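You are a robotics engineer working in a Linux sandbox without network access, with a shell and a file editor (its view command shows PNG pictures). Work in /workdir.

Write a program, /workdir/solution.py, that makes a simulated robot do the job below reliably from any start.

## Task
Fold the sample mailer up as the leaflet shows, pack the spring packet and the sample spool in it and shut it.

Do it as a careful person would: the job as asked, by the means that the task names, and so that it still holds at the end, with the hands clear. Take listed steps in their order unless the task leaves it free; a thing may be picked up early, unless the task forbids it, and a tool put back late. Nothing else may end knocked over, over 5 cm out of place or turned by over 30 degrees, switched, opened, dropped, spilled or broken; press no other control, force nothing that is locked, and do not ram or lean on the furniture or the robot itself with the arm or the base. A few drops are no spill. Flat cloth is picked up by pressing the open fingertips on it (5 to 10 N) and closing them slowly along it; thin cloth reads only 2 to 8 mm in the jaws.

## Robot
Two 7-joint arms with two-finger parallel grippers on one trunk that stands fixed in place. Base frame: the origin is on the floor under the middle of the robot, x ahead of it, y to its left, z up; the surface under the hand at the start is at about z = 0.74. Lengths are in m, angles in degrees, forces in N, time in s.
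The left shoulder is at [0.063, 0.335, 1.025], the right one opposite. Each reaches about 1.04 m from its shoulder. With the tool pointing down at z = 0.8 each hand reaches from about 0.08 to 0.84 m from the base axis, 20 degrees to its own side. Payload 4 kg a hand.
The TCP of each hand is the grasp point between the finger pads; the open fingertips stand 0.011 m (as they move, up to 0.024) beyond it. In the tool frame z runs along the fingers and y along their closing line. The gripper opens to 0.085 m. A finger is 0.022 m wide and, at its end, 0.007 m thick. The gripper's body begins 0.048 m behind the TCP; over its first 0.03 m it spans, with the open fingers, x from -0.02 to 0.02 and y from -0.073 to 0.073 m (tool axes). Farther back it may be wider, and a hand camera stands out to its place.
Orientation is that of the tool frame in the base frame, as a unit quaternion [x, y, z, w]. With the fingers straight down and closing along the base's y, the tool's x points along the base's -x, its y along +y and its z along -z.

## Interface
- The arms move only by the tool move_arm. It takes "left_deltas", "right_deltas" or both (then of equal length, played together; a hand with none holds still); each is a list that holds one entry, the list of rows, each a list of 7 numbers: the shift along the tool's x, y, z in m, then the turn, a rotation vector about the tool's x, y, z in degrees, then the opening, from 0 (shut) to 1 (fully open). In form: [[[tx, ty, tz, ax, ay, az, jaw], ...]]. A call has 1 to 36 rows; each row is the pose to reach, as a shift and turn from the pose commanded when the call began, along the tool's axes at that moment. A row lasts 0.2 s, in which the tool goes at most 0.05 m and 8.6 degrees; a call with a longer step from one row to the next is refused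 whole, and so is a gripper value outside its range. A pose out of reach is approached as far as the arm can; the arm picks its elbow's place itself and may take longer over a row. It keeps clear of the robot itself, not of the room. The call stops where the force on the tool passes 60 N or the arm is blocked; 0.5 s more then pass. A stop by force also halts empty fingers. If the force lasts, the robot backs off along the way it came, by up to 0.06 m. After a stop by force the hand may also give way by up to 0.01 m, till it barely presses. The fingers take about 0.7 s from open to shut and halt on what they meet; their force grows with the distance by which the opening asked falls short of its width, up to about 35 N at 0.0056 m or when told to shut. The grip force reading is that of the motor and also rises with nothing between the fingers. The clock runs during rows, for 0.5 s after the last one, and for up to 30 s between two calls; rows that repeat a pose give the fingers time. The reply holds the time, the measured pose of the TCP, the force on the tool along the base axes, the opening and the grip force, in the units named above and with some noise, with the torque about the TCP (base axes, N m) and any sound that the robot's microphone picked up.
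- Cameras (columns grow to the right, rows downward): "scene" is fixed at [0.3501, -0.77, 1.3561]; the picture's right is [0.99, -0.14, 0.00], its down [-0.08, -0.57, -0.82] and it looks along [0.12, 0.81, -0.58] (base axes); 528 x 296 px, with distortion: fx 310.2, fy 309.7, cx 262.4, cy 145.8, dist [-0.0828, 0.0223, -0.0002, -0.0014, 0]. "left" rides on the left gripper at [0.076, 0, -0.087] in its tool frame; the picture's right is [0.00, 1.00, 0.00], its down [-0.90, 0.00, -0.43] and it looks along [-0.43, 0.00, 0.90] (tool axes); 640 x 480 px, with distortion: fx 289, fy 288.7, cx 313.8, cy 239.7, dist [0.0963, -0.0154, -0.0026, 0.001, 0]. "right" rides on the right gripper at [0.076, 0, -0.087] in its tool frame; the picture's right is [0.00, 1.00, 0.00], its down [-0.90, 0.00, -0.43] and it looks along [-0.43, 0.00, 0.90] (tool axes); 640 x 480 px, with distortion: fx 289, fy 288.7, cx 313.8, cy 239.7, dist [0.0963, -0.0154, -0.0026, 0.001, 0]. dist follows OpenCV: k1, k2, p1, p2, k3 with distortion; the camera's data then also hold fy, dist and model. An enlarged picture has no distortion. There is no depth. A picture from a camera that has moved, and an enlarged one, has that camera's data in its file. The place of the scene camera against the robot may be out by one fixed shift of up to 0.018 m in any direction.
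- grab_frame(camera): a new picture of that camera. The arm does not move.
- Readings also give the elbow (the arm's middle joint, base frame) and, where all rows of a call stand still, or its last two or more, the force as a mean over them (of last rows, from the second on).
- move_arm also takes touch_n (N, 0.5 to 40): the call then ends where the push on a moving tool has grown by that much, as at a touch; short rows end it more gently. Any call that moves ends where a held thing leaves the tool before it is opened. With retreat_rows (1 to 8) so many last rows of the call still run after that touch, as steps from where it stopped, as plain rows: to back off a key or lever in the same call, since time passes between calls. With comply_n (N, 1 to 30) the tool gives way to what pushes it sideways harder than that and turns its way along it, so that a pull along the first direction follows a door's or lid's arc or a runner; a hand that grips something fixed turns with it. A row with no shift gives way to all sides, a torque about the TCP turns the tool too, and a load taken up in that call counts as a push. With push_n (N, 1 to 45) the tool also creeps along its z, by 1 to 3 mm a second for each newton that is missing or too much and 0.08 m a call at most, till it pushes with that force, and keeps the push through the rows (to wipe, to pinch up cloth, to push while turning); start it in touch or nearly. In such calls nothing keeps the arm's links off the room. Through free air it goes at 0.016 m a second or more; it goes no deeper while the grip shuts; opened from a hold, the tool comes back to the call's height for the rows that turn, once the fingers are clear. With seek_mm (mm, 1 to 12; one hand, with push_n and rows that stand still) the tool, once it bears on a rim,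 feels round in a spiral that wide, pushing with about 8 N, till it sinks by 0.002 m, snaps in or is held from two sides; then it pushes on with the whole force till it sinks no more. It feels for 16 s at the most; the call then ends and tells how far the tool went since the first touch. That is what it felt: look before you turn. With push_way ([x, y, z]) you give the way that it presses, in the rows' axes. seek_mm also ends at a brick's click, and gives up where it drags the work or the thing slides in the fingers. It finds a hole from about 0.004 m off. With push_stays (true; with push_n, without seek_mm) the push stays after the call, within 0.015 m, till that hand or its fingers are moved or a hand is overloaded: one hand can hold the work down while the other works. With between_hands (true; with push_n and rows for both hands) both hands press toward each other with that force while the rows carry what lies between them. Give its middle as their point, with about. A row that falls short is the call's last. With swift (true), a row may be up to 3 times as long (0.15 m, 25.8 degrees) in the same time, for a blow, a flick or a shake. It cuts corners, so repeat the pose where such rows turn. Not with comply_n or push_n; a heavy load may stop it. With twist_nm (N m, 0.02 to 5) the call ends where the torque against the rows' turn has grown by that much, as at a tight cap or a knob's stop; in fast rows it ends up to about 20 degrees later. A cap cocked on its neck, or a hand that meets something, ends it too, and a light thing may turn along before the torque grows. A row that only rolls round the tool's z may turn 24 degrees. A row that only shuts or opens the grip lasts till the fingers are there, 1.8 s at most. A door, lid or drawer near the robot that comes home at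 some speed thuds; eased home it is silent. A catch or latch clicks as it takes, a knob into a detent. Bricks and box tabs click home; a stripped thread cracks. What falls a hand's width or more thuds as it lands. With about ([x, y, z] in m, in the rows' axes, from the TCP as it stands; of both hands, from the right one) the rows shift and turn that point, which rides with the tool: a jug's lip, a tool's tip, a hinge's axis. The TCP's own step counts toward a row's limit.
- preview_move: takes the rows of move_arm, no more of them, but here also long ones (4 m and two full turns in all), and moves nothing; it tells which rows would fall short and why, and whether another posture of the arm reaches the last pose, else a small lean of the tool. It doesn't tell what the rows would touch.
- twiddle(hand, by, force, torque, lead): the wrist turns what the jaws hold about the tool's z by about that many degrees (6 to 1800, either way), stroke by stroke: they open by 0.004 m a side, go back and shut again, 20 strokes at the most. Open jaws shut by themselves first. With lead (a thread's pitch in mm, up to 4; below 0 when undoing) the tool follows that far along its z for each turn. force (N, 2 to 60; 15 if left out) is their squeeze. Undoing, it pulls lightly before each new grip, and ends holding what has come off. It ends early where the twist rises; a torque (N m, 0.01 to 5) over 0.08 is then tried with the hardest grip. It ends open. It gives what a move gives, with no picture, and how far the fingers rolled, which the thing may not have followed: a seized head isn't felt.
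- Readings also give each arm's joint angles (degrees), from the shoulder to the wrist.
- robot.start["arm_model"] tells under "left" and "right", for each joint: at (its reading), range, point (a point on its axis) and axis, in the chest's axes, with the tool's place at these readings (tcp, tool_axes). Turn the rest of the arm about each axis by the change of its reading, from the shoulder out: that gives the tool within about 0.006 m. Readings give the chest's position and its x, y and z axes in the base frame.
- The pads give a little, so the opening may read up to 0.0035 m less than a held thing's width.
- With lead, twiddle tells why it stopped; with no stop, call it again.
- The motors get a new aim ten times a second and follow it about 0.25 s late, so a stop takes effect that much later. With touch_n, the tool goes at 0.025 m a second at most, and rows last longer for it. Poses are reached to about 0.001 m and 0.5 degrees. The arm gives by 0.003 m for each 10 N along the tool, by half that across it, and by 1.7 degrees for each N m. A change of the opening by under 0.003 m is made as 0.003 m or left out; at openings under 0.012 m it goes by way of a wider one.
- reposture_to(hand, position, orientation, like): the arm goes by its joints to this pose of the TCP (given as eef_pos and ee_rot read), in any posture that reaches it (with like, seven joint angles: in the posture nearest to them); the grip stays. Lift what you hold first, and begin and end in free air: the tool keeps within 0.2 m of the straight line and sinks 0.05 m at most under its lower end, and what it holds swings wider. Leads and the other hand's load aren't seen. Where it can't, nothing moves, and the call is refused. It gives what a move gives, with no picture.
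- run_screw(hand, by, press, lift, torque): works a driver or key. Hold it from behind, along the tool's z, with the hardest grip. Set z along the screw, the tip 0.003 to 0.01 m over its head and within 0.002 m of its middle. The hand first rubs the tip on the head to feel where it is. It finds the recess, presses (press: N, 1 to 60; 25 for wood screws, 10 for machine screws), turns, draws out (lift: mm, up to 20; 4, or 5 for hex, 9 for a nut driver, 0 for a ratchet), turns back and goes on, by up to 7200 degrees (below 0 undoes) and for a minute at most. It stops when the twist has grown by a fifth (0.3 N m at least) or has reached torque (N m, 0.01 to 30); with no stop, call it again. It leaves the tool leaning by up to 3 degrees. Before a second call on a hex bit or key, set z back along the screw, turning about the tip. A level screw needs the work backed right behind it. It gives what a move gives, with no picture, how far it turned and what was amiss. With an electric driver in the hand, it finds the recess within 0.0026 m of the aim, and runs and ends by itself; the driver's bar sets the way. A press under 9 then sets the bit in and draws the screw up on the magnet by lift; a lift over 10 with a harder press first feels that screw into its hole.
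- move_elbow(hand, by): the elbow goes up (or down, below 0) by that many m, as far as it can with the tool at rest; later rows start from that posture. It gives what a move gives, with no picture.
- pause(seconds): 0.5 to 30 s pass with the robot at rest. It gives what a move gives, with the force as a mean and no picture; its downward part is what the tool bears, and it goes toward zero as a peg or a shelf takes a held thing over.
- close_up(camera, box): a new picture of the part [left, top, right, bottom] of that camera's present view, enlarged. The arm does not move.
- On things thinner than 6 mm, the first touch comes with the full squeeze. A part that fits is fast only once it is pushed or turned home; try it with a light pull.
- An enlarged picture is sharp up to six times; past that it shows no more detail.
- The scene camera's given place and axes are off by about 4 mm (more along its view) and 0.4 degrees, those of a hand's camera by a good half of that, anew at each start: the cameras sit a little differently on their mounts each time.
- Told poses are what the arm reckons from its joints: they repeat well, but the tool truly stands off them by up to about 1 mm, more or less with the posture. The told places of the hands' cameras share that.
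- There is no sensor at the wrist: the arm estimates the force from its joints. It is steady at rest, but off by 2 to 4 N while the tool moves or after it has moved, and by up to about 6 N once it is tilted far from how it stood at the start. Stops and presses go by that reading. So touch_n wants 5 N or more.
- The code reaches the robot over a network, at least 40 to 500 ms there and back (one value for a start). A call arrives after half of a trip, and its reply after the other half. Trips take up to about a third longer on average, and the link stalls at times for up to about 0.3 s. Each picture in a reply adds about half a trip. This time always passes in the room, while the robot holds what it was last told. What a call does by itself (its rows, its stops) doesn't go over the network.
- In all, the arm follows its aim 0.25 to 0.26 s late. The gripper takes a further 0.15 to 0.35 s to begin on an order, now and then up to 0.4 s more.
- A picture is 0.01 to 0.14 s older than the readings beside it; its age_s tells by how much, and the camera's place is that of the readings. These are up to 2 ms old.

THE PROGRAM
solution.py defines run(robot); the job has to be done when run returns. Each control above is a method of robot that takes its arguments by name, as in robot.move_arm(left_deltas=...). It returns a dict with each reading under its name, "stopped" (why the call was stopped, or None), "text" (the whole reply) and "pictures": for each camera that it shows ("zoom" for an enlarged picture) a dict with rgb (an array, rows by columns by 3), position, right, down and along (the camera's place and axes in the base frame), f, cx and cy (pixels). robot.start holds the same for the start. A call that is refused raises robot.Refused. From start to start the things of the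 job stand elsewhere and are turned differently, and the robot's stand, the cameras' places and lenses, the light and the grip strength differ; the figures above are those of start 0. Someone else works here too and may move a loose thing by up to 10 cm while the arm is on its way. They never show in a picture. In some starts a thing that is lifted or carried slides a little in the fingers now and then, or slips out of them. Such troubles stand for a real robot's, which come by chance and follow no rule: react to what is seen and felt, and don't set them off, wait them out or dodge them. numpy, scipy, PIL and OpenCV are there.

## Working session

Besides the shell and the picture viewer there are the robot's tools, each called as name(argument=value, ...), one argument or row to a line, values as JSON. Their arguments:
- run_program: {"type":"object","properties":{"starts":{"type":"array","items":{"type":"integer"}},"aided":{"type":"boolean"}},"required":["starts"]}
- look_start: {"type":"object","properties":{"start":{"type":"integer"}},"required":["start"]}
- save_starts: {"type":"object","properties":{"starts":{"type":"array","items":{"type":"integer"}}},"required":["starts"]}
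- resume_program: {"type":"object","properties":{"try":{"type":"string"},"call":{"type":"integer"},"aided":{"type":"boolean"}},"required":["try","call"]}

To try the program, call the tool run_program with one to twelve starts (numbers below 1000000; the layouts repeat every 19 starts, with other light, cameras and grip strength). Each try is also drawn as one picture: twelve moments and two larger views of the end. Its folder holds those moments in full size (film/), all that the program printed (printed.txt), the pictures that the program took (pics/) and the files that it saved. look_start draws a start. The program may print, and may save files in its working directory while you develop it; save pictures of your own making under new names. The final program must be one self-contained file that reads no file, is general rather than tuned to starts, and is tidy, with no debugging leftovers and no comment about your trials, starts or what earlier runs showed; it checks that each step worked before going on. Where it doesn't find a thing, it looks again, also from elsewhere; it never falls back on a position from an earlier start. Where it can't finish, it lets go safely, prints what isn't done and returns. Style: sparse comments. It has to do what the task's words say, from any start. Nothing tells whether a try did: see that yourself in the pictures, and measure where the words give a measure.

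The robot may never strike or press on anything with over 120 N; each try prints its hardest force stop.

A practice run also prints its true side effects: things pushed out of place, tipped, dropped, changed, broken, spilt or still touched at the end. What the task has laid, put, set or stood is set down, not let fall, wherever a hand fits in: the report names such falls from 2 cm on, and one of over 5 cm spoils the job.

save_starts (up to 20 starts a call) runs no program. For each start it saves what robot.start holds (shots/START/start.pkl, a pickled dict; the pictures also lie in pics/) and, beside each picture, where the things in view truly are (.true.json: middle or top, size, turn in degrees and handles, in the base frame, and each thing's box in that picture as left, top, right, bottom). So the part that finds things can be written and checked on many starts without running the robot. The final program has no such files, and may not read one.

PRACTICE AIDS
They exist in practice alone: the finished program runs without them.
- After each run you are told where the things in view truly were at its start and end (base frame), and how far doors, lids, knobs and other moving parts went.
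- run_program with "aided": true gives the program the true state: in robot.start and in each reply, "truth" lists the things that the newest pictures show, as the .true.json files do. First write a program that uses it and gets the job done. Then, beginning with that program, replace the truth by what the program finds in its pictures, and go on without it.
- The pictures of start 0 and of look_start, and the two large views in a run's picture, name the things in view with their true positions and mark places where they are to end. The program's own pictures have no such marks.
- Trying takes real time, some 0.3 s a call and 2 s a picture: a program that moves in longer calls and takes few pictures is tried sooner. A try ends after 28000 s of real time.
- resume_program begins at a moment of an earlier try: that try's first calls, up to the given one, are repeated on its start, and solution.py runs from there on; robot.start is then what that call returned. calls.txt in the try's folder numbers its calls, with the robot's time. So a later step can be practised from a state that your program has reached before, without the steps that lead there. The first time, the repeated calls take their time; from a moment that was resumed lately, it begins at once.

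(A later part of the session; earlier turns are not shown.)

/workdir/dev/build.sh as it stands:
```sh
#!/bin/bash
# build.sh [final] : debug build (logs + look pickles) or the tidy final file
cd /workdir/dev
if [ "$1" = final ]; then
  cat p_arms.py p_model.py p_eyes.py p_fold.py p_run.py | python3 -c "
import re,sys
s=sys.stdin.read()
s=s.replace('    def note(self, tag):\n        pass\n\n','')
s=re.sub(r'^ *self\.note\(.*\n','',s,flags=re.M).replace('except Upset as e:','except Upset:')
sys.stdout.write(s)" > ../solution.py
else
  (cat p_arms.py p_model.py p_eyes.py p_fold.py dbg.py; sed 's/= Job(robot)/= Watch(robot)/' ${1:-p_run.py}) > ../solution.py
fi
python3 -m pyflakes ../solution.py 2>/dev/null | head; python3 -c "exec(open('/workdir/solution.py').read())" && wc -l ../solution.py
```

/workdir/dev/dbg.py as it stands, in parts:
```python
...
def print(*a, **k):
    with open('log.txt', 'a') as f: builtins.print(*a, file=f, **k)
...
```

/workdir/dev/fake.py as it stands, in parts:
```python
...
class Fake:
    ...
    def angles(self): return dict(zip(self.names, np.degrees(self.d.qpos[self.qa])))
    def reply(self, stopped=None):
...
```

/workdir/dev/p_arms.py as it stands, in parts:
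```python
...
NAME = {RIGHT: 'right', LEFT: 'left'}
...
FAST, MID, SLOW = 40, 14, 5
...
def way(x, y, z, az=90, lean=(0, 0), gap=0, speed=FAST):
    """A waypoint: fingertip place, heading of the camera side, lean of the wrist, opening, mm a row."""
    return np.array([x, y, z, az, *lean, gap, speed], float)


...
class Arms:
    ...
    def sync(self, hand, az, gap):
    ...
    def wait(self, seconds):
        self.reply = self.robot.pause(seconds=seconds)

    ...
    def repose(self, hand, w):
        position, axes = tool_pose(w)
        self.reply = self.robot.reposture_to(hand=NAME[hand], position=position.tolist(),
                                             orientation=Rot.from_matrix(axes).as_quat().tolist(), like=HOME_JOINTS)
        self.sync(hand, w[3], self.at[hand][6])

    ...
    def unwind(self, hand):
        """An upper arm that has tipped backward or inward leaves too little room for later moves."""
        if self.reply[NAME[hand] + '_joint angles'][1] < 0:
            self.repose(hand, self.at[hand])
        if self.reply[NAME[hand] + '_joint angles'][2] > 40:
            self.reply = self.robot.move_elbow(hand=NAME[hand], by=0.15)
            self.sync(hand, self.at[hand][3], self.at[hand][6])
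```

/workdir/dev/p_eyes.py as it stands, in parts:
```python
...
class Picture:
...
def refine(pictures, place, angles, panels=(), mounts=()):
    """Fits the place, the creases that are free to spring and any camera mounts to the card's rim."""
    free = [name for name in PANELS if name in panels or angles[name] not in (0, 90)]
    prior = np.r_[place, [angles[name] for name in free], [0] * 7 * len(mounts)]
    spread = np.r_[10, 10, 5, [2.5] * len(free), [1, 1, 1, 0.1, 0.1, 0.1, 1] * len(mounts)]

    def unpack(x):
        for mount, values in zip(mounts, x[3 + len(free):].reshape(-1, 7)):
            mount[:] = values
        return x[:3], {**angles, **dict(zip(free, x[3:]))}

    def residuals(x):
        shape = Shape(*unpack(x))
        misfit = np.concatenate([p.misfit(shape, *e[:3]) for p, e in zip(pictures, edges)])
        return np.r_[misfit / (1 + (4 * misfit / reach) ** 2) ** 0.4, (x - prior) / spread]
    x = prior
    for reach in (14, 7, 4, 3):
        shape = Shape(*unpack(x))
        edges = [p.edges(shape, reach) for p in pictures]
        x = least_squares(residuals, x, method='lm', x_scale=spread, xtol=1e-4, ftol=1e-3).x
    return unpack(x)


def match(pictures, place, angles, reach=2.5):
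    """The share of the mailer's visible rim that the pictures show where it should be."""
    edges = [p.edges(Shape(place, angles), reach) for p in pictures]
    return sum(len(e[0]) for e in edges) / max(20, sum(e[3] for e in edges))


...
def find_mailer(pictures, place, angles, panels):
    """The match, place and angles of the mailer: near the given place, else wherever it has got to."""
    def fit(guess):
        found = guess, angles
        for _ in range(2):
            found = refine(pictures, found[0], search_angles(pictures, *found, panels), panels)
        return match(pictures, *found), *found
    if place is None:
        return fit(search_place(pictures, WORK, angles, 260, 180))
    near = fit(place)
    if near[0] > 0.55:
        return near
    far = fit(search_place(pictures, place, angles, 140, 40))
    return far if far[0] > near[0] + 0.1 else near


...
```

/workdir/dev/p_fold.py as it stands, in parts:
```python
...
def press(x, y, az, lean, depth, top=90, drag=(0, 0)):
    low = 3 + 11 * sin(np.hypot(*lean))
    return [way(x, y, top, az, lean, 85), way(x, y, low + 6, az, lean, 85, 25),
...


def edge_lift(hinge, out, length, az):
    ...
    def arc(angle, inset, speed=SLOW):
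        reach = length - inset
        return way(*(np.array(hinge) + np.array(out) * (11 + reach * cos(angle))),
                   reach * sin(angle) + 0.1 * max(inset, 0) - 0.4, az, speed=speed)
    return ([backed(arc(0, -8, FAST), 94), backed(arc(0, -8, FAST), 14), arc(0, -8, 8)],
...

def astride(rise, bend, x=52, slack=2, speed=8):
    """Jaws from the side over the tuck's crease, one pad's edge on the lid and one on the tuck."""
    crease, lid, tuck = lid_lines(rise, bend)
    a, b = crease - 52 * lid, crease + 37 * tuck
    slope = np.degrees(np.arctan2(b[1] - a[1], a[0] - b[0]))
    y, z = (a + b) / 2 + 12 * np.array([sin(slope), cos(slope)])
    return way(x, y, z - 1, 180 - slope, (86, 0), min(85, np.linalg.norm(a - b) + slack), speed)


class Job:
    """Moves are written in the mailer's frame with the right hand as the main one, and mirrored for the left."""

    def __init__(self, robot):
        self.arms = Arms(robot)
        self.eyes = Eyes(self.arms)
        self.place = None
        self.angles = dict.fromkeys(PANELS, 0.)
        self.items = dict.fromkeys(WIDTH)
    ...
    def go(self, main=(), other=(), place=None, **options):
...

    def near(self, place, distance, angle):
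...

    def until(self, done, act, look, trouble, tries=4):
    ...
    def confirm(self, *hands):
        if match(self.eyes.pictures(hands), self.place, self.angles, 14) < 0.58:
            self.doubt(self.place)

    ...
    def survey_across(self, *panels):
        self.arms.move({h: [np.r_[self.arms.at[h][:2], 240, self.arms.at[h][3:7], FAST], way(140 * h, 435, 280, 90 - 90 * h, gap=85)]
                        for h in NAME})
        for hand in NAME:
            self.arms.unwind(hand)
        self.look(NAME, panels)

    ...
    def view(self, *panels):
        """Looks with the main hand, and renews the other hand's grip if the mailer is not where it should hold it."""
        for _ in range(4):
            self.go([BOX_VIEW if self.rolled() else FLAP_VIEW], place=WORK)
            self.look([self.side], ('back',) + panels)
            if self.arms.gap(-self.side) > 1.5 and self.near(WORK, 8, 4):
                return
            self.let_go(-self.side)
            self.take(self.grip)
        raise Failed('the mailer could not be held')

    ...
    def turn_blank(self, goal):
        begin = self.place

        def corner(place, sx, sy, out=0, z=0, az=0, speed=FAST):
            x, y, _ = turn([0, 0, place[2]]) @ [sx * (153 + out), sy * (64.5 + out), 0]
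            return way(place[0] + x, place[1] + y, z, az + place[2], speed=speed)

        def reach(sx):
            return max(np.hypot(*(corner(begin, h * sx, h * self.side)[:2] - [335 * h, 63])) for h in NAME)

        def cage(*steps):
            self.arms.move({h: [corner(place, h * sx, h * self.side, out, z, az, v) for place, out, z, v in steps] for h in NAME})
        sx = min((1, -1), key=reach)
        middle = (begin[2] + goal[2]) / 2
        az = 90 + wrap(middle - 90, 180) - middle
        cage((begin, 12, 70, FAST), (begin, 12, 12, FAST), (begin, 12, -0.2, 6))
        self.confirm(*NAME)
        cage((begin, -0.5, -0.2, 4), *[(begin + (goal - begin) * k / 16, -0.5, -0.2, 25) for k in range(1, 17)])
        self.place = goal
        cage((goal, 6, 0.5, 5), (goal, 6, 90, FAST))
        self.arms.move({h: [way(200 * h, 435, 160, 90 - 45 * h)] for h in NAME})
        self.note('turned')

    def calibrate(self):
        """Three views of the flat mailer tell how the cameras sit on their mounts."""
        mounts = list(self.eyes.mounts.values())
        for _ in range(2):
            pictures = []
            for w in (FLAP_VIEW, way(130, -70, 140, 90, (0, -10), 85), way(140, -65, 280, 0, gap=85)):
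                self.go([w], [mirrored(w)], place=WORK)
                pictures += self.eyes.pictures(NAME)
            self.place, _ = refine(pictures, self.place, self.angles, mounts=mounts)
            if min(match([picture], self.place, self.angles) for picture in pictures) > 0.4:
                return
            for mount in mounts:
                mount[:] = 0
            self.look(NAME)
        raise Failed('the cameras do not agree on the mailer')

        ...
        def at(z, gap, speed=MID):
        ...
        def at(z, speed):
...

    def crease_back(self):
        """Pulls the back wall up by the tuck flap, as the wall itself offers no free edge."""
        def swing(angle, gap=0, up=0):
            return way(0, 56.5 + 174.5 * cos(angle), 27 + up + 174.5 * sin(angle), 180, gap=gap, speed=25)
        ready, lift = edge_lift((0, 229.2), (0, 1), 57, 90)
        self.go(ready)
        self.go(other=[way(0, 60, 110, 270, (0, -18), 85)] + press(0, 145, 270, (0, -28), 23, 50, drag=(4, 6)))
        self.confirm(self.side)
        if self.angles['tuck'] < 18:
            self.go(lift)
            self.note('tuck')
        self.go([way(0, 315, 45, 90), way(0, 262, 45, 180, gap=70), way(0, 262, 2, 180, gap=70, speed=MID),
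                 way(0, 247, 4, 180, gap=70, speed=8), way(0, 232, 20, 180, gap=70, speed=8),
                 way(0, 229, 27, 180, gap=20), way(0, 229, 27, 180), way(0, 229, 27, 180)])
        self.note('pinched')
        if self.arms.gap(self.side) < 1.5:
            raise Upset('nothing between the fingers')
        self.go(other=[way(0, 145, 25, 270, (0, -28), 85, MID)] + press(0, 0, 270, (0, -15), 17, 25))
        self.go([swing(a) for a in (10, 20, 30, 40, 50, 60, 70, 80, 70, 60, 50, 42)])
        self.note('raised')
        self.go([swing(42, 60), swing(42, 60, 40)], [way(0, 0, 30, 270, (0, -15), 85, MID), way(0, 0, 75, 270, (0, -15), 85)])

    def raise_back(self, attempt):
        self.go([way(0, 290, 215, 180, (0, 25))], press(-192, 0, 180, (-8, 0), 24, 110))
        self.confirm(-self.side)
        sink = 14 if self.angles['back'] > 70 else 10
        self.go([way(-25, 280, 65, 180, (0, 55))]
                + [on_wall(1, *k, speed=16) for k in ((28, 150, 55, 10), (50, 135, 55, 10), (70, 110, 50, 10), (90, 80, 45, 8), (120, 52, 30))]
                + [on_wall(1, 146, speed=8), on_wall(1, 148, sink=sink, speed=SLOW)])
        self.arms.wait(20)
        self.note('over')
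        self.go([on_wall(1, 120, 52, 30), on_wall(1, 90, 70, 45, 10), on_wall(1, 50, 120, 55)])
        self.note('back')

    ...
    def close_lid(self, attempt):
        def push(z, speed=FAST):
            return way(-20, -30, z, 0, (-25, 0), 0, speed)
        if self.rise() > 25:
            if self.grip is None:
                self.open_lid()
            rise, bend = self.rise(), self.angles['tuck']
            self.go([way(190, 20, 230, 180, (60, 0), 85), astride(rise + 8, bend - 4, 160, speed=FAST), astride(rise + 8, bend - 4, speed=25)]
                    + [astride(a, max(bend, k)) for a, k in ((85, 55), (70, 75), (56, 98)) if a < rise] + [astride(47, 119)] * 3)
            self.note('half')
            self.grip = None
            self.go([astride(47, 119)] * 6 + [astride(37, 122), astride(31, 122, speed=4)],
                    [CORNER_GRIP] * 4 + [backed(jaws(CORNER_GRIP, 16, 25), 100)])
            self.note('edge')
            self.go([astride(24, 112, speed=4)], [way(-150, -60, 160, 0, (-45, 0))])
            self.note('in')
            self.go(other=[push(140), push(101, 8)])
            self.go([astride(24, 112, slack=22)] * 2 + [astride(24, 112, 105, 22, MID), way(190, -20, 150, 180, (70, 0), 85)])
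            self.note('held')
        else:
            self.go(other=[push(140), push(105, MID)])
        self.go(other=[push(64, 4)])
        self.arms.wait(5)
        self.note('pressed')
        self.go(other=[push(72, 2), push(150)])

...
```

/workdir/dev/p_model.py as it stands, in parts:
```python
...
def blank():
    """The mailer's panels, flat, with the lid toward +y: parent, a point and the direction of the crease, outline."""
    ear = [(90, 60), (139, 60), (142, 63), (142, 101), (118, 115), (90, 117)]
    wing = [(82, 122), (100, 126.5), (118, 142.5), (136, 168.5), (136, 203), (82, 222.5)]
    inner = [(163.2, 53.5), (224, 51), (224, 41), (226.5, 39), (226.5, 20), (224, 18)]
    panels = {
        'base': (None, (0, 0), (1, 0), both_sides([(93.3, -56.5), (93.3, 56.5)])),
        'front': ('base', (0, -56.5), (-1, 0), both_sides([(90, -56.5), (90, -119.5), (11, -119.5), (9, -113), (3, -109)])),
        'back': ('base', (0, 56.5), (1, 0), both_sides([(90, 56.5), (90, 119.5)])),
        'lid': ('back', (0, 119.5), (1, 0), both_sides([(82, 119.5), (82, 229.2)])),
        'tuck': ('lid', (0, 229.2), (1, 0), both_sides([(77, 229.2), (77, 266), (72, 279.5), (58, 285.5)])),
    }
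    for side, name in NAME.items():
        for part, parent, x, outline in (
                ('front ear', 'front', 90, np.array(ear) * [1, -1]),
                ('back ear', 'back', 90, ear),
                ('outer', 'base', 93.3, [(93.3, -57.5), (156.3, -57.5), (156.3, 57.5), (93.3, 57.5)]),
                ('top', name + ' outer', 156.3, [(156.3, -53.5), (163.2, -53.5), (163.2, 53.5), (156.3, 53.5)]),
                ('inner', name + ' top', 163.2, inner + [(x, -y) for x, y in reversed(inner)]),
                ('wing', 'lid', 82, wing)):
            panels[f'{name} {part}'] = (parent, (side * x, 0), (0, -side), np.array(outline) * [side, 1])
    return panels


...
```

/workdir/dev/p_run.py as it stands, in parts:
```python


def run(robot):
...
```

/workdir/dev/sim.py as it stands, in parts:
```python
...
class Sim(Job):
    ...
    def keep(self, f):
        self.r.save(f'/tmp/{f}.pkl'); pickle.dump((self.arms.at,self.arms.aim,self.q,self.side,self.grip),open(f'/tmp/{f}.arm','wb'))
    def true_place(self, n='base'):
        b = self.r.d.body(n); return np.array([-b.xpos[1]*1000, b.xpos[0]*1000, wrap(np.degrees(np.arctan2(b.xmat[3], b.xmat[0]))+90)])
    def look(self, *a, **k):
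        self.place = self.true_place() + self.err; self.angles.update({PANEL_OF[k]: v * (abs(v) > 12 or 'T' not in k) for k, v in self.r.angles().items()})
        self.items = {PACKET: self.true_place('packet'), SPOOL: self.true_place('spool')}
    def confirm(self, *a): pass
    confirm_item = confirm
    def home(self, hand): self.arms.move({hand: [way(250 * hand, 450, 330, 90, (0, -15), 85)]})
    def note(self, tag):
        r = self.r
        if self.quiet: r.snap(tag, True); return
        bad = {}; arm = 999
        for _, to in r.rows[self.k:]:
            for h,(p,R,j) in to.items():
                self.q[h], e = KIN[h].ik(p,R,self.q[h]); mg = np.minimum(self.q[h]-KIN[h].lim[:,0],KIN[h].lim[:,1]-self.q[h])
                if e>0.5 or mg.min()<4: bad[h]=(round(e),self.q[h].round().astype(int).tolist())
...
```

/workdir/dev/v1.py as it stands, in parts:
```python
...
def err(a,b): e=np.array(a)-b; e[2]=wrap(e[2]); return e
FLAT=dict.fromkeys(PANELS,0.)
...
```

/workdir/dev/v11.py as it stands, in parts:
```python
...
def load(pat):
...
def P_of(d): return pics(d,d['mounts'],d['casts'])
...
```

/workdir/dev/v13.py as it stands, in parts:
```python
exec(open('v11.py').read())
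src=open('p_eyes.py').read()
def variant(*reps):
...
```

```bash
cd /workdir/dev; cat > rep.py <<'E'
def rep(f,*pairs):
    s=open(f).read()
    for a,b in pairs:
        assert s.count(a)>=1,(f,a); s=s.replace(a,b)
    open(f,'w').write(s)
E
python3 - <<'E'
from rep import rep
rep('p_model.py',("'base': (None, (0, 0), (1, 0),","'base': (None, (0, 56.5), (-1, 0),"),("'back': ('base', (0, 56.5)","'back': (None, (0, 56.5)"))
rep('p_arms.py',("[2] > 40:","[2] > 25:"),("if self.reply[NAME[hand] + '_joint angles'][2] > 25:","if abs(self.reply[NAME[hand] + '_joint angles'][2]) > 25:"))
rep('p_eyes.py',("[1, 1, 1, 0.1, 0.1, 0.1, 1]","[0.6, 0.6, 0.8, 0.045, 0.045, 0.045, 1]"),
 ("    def fit(guess):","    def fit(guess, reach=2.5):"),("return match(pictures, *found), *found","return match(pictures, *found, reach), *found"),
 ("angles, 260, 180))","angles, 260, 180), 4.5)"))
rep('p_fold.py',
 ("0.1 * max(inset, 0) - 0.4,","0.1 * max(inset, 0) - 2,"),
 ("12, -0.2, 6)","12, -1.5, 6)"),("-0.5, -0.2,","-0.5, -1.5,"),
 ("self.angles, 14) < 0.58","self.angles, 20) < 0.6"),
 ("""            self.look([self.side], ('back',) + panels)
""","""            before = self.place
            self.look([self.side], ('back',) + panels)
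            if self.near(before, 6, 2):
                self.place = before + 0.4 * (self.place - before)
"""),
 ("""            self.place, _ = refine(pictures""","""            self.arms.unwind()
            self.place, _ = refine(pictures"""),
 ("""        for hand in NAME:
            self.arms.unwind(hand)
""","        self.arms.unwind()\n"),
 ("[swing(a) for a in (10, 20, 30, 40, 50, 60, 70, 80, 70, 60, 50, 42)])","[swing(a) for a in range(10, 81, 10)])\n        self.arms.wait(8)\n        self.go([swing(a) for a in (70, 60, 50, 42)])"),
 ("press(-192, 0, 180, (-8, 0), 24, 110))","[way(-192, 20, z, 180, (-8, 0), 50, v) for z, v in ((125, FAST), (25, MID))]\n                + press(-192, 0, 180, (-8, 0), 24, 16))"),
 ("crease - 52 * lid, crease + 37 * tuck","crease - 44 * lid, crease + 38 * tuck"),
 ("astride(47, 119)","astride(47, 121)"),("astride(37, 122), astride(31, 122,","astride(37, 121), astride(31, 121,"),("astride(24, 112","astride(25, 114"),
)
E
python3 ed.py p_arms.py <<'E'
    def unwind(self):
        """An upper arm that has tipped backward or sideways leaves too little room for later moves."""
        for hand, name in NAME.items():
            if self.reply[name + '_joint angles'][1] < 0:
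                self.repose(hand, self.at[hand])
            if abs(self.reply[name + '_joint angles'][2]) > 25:
                self.reply = self.robot.move_elbow(hand=name, by=0.15)
                self.sync(hand, self.at[hand][3], self.at[hand][6])
E
python3 ed.py p_fold.py <<'E'
    def raise_walls(self):
        def look(*more):
            self.survey_across(*more, 'front', 'back', 'tuck', 'left front ear', 'right front ear', 'left back ear', 'right back ear')
            # Just creased, the mailer may rock over onto its lid; the next press brings the base down again.
            self.angles.update(back=self.angles['back'] + self.angles['base'], base=0.)
        self.until(lambda: self.angles['front'] > 75, self.raise_front, look, 'the front wall did not come up', 5)
        self.until(lambda: self.angles['front'] > 85, self.raise_front, look, None, 1)
        self.until(lambda: self.angles['back'] > 20, self.crease_back, lambda: look('base'), 'the back wall could not be creased', 5)
        self.until(lambda: self.angles['back'] > 75, self.raise_back, look, 'the back wall did not come up')
        self.until(lambda: self.angles['back'] > 85, self.raise_back, look, None, 1)
E
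sed -i 's/def crease_back(self):/def crease_back(self, attempt):/' p_fold.py
cat > v15.py <<'E'
exec(open('v11.py').read())
for d in load('044_*'):
    t=lambda k:d['truth'].get('sample mailer '+k,{}).get('now')
    if d['kind']=='survey_across' and 15<(t('back wall') or 0)<45:
        q,pl,a=find_mailer(P_of(d),d['guess'],{**d['angles'],'back':0.1},['base']+list(d['panels'])); print(d['id'],round(q,2),err(pl,d['place']),[round(a[k]) for k in('base','back','front')],t('back wall'),t('front wall'))
    if d['kind']=='clear_table': q,pl,a=find_mailer(P_of(d),None,FLAT,[]); print(d['id'],'first',round(q,2),err(pl,d['place']),round(match(P_of(d),*refine(P_of(d),pl+[0,0,180],FLAT),4.5),2))
    if d['kind']=='confirm': P=P_of(d); print(d['id'],'confirm',[round(match(P,d['guess']+e,d['angles'],20),2) for e in ([0,0,0],[30,0,0],[0,30,0],[-30,0,0],[0,-60,0])])
E
python3 v15.py | sort -k2,2 -s | cut -c1-90
python3 - <<'E'
from rep import rep
rep('sim.py',("    confirm_item = confirm\n",""))
E
cat > t9.py <<'E'
exec(open('sim.py').read())
for mu,e in((0.65,(0,0,0)),(0.9,(0,3,0)),(0.75,(0,-3,0))):
    print(mu,e); S=Sim('wings',err=e,mu_card=0.6,mu_pad=mu); S.was=S.r.angles(); S.close_lid(0)
E
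time python3 t9.py
```

```text
044_5:22 0.83 [0.3 0.2 0.2] [0, 30, 71] 29.0 70.3
044_39:20 0.85 [ 1.5 -0.1  0.2] [1, 28, 89] 28.0 87.5
044_50:18 0.89 [ 0.4  0.1 -0.1] [0, 29, 90] 28.2 87.4
044_46:18 0.91 [ 0.1 -0.2  0.2] [0, 29, 89] 28.6 87.3
044_44:23 0.93 [-0.   0.4 -0.1] [1, 29, 88] 28.4 87.5
044_5:18 0.93 [ 6.2  0.1 -0.1] [27, 0, 87] 26.7 85.5
044_5:20 0.93 [6.2 0.  0. ] [27, 0, 85] 26.4 83.2
044_33:18 0.94 [ 1.2  0.1 -0.1] [0, 29, 89] 28.7 87.4
044_33:10 confirm [0.83, 0.09, 0.03, 0.07, 0.04]
044_33:15 confirm [0.99, 0.04, 0.58, 0.06, 0.76]
044_33:17 confirm [0.59, 0.11, 0.27, 0.0, 0.21]
044_33:19 confirm [0.75, 0.22, 0.32, 0.23, 0.2]
044_39:10 confirm [0.81, 0.26, 0.12, 0.34, 0.09]
044_39:15 confirm [1.0, 0.04, 0.56, 0.05, 0.76]
044_39:17 confirm [0.98, 0.01, 0.5, 0.07, 0.74]
044_39:19 confirm [0.73, 0.0, 0.19, 0.11, 0.2]
044_39:21 confirm [0.76, 0.23, 0.38, 0.22, 0.26]
044_44:13 confirm [0.62, 0.24, 0.11, 0.04, 0.07]
044_44:15 confirm [0.69, 0.15, 0.08, 0.05, 0.09]
044_44:20 confirm [0.98, 0.05, 0.56, 0.04, 0.93]
044_44:22 confirm [0.78, 0.13, 0.17, 0.0, 0.2]
044_44:24 confirm [0.73, 0.2, 0.37, 0.21, 0.28]
044_46:10 confirm [0.75, 0.17, 0.31, 0.17, 0.04]
044_46:15 confirm [0.94, 0.04, 0.58, 0.05, 0.75]
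044_46:17 confirm [0.62, 0.11, 0.19, 0.0, 0.22]
044_46:19 confirm [0.71, 0.21, 0.33, 0.23, 0.22]
044_5:8 confirm [0.82, 0.08, 0.04, 0.11, 0.03]
044_5:13 confirm [1.0, 0.04, 0.54, 0.04, 0.83]
044_5:15 confirm [1.0, 0.04, 0.58, 0.06, 0.88]
044_5:17 confirm [0.75, 0.0, 0.18, 0.13, 0.2]
044_5:19 confirm [0.1, 0.0, 0.0, 0.0, 0.0]
044_5:21 confirm [0.0, 0.0, 0.0, 0.0, 0.0]
044_5:23 confirm [0.59, 0.21, 0.32, 0.2, 0.13]
044_50:10 confirm [0.86, 0.12, 0.1, 0.06, 0.04]
044_50:15 confirm [1.0, 0.1, 0.58, 0.1, 0.77]
044_50:17 confirm [0.66, 0.13, 0.19, 0.0, 0.2]
044_50:19 confirm [0.7, 0.21, 0.29, 0.23, 0.21]
044_33:9 first 0.99 [0.9 0.4 0. ] 0.59
044_39:9 first 0.99 [1.3 0.4 0.4] 0.68
044_44:12 first 0.79 [-1.8  4.3 -0.1] 0.54
044_46:9 first 0.72 [4.  2.3 0.2] 0.35
044_5:7 first 0.8 [-0.3  1.8  0.6] 0.44
044_50:9 first 1.0 [-0.3  0.1 -0.4] 0.51
0.65 (0, 0, 0)
half t=8 L=43 lW=99 K=117 off [0.3 1.  0.2] tilt 0 peak 10 hands 999 arms 632 LOCKLOCK 
      now base/lI:1 base/rI:1 F/L.a_pad:33 F/L.b_pad:34 lI/lfe:1 rI/rfe:1 L/R.a_pad:2 K/R.b_pad:5 lI/lbe:2 rI/rbe:2 | was lW/L.b_finger:3
edge t=11 L=59 lW=93 K=115 off [0.1 4.2 0.2] tilt 0 peak 6 hands 999 arms 639 LOCKLOCK 
      now base/lI:1 base/rI:1 lI/lfe:1 rI/rfe:1 L/R.a_pad:5 K/R.b_pad:5 lI/lbe:2 rI/rbe:2 | was 
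in t=12 F=88 L=65 K=103 off [0.2 7.4 0.9] tilt 0 peak 4 hands 999 arms 721 LOCKLOCK 
      now base/lI:1 base/rI:1 B/lT:1 B/rT:1 L/R.a_pad:5 K/R.b_pad:4 lI/lbe:2 rI/rbe:2 | was 
held t=17 F=82 L=70 K=98 off [-0.4  9.1  1.6] tilt 0 peak 4 hands 999 arms 515 LOCKLOCK 
      now base/lI:1 base/rI:1 F/K:3 lT/lfe:2 rT/rfe:2 L/L.b_pad:3 lI/lbe:2 rI/rbe:2 | was L/R.a_pad:5 K/R.b_pad:4
pressed t=21 F=85 L=92 K=88 off [-0.4  9.1  1.6] tilt 0 peak 6 hands 999 arms 565 LOCKLOCK 
      now K/base:3 base/lI:1 base/rI:1 F/K:2 L/L.b_pad:5 lI/lbe:2 rI/rbe:2 | was L/L.a_pad:5
0.9 (0, 3, 0)
half t=8 L=40 lW=96 K=121 off [0.6 0.8 0.1] tilt 0 peak 7 hands 999 arms 632 LOCKLOCK 
      now base/lI:1 base/rI:1 F/L.a_pad:34 F/L.b_pad:34 lI/lfe:1 rI/rfe:1 L/R.a_pad:3 K/R.b_pad:5 lI/lbe:2 rI/rbe:2 | was lW/L.b_finger:1
edge t=11 L=57 lW=93 K=120 off [ 1.   4.9 -0.7] tilt 0 peak 6 hands 999 arms 639 LOCKLOCK 
      now base/lI:1 base/rI:1 lI/lfe:1 rI/rfe:1 L/R.a_pad:6 K/R.b_pad:5 lI/lbe:2 rI/rbe:2 | was lW/L.b_finger:1
in t=12 L=63 K=110 off [ 1.2  7.4 -0.2] tilt 0 peak 4 hands 999 arms 722 LOCKLOCK 
      now base/lI:1 base/rI:1 lI/lfe:1 rI/rfe:1 B/lT:2 B/rT:2 L/R.a_pad:6 K/R.b_pad:4 lI/lbe:2 rI/rbe:2 rO/R.b_link:2 | was 
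held t=17 F=83 L=72 K=96 off [0.9 9.  0.4] tilt 0 peak 7 hands 999 arms 515 LOCKLOCK 
      now base/lI:1 base/rI:1 F/K:2 lT/lfe:1 rT/rfe:2 L/L.b_pad:2 lI/lbe:2 rI/rbe:2 | was L/R.a_pad:5 K/R.b_pad:5 rO/R.b_link:6 L/L.b_pad:7 rfe/R.b_link:1
pressed t=21 F=85 L=93 K=86 off [0.9 9.  0.4] tilt 0 peak 6 hands 999 arms 565 LOCKLOCK 
      now K/base:3 base/lI:1 base/rI:1 F/K:1 L/L.b_pad:5 lI/lbe:2 rI/rbe:2 | was L/L.a_pad:5
0.75 (0, -3, 0)
half t=8 L=44 lW=102 K=114 off [0.6 0.6 0. ] tilt 0 peak 8 hands 999 arms 632 LOCKLOCK 
      now base/lI:1 base/rI:1 F/L.a_pad:34 F/L.b_pad:34 lI/lfe:1 rI/rfe:1 L/R.a_pad:2 K/R.b_pad:6 lI/lbe:2 rI/rbe:2 | was lW/L.b_finger:3
edge t=11 F=88 L=60 lW=93 K=111 off [0.6 4.2 0.3] tilt 0 peak 6 hands 999 arms 639 LOCKLOCK 
      now base/lI:1 base/rI:1 L/R.a_pad:4 K/R.b_pad:5 lI/lbe:2 rI/rbe:2 | was F/L.b_pad:1
in t=12 F=83 L=66 K=98 off [0.4 7.8 1. ] tilt 0 peak 5 hands 999 arms 722 LOCKLOCK 
      now base/lI:1 base/rI:1 F/K:2 lT/lfe:1 rT/rfe:1 B/lT:1 B/rT:1 L/R.a_pad:4 K/R.b_pad:2 lI/lbe:2 rI/rbe:2 | was K/R.b_pad:5
held t=17 L=71 off [0.7 7.3 0.7] tilt 0 peak 4 hands 999 arms 515 LOCKLOCK 
      now base/lI:1 base/rI:1 F/K:3 lT/lfe:2 rT/rfe:3 L/L.b_pad:3 lI/lbe:2 rI/rbe:2 | was L/R.a_pad:4 K/R.b_pad:3
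pressed t=21 F=85 L=92 K=87 off [0.7 7.3 0.7] tilt 0 peak 7 hands 999 arms 565 LOCKLOCK 
      now K/base:4 base/lI:1 base/rI:1 F/K:2 L/L.b_pad:5 lI/lbe:2 rI/rbe:2 | was L/L.a_pad:5
real	0m10.174s
user	0m10.257s
sys	0m0.068s
```

```bash
cd /workdir/dev; sed -i 's/self.angles, 20) < 0.6/self.angles, 20) < 0.45/' p_fold.py; cat > t9.py <<'E'
exec(open('sim.py').read())
import io,contextlib
src=open('p_fold.py').read(); f=src[src.index('def astride('):src.index('class Job')]
for a,b,ln,x in((52,37,86,52),(44,38,86,52),(44,38,82,52),(45,37,83,52),(42,36,83,56),(42,36,84,60)):
    exec(f.replace('44 *',f'{a} *').replace('38 *',f'{b} *').replace('(86, 0)',f'({ln}, 0)').replace('x=52',f'x={x}')); out=[]
    for mu,e in((0.65,(0,0,0)),(0.9,(0,3,0)),(0.9,(0,0,0)),(0.75,(0,-3,0)),(0.6,(0,-3,0))):
        with contextlib.redirect_stdout(io.StringIO()) as o: S=Sim('wings',err=e,mu_card=0.6,mu_pad=mu); S.was={}; n=S.note; K=[]; S.note=lambda t:(K.append(round(S.r.angles()['K'])),n(t)); S.close_lid(0)
        out.append(f"{K[:2]} L{S.r.angles()['L']:.0f} "+' '.join(re.findall(r'\S+/R\.\w_(?:link|finger)\S*|r[OW]/R\S*',o.getvalue())))
    print(a,b,ln,x,' | '.join(out))
E
python3 t9.py
```

```text
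52 37 86 52 [119, 117] L91  | [121, 120] L90  | [119, 118] L91  | [116, 113] L92  | [114, 110] L92 
44 38 86 52 [117, 115] L91  | [121, 120] L87 rO/R.b_link:2 rO/R.b_link:6 rfe/R.b_link:1 | [118, 117] L91 F/R.b_link:5 rfe/R.b_link:1 | [114, 111] L92  | [113, 109] L91 F/R.b_link:1
44 38 82 52 [118, 115] L91  | [121, 120] L89  | [118, 116] L91  | [114, 110] L92  | [113, 108] L92 
45 37 83 52 [117, 115] L91  | [121, 120] L90  | [118, 116] L92  | [114, 110] L92  | [113, 108] L92 
42 36 83 56 [117, 113] L91  | [121, 119] L90  | [118, 116] L92  | [113, 108] L92  | [112, 107] L92 
42 36 84 60 [117, 113] L91  | [121, 120] L90  | [118, 116] L92  | [113, 108] L92  | [112, 107] L92 
```

```bash
cd /workdir/dev; python3 - <<'E'
from rep import rep
rep('p_fold.py',("crease - 44 * lid, crease + 38 * tuck","crease - 45 * lid, crease + 38 * tuck"),("180 - slope, (86, 0)","180 - slope, (83, 0)"))
E
./build.sh
```

```text
1123 ../solution.py
```

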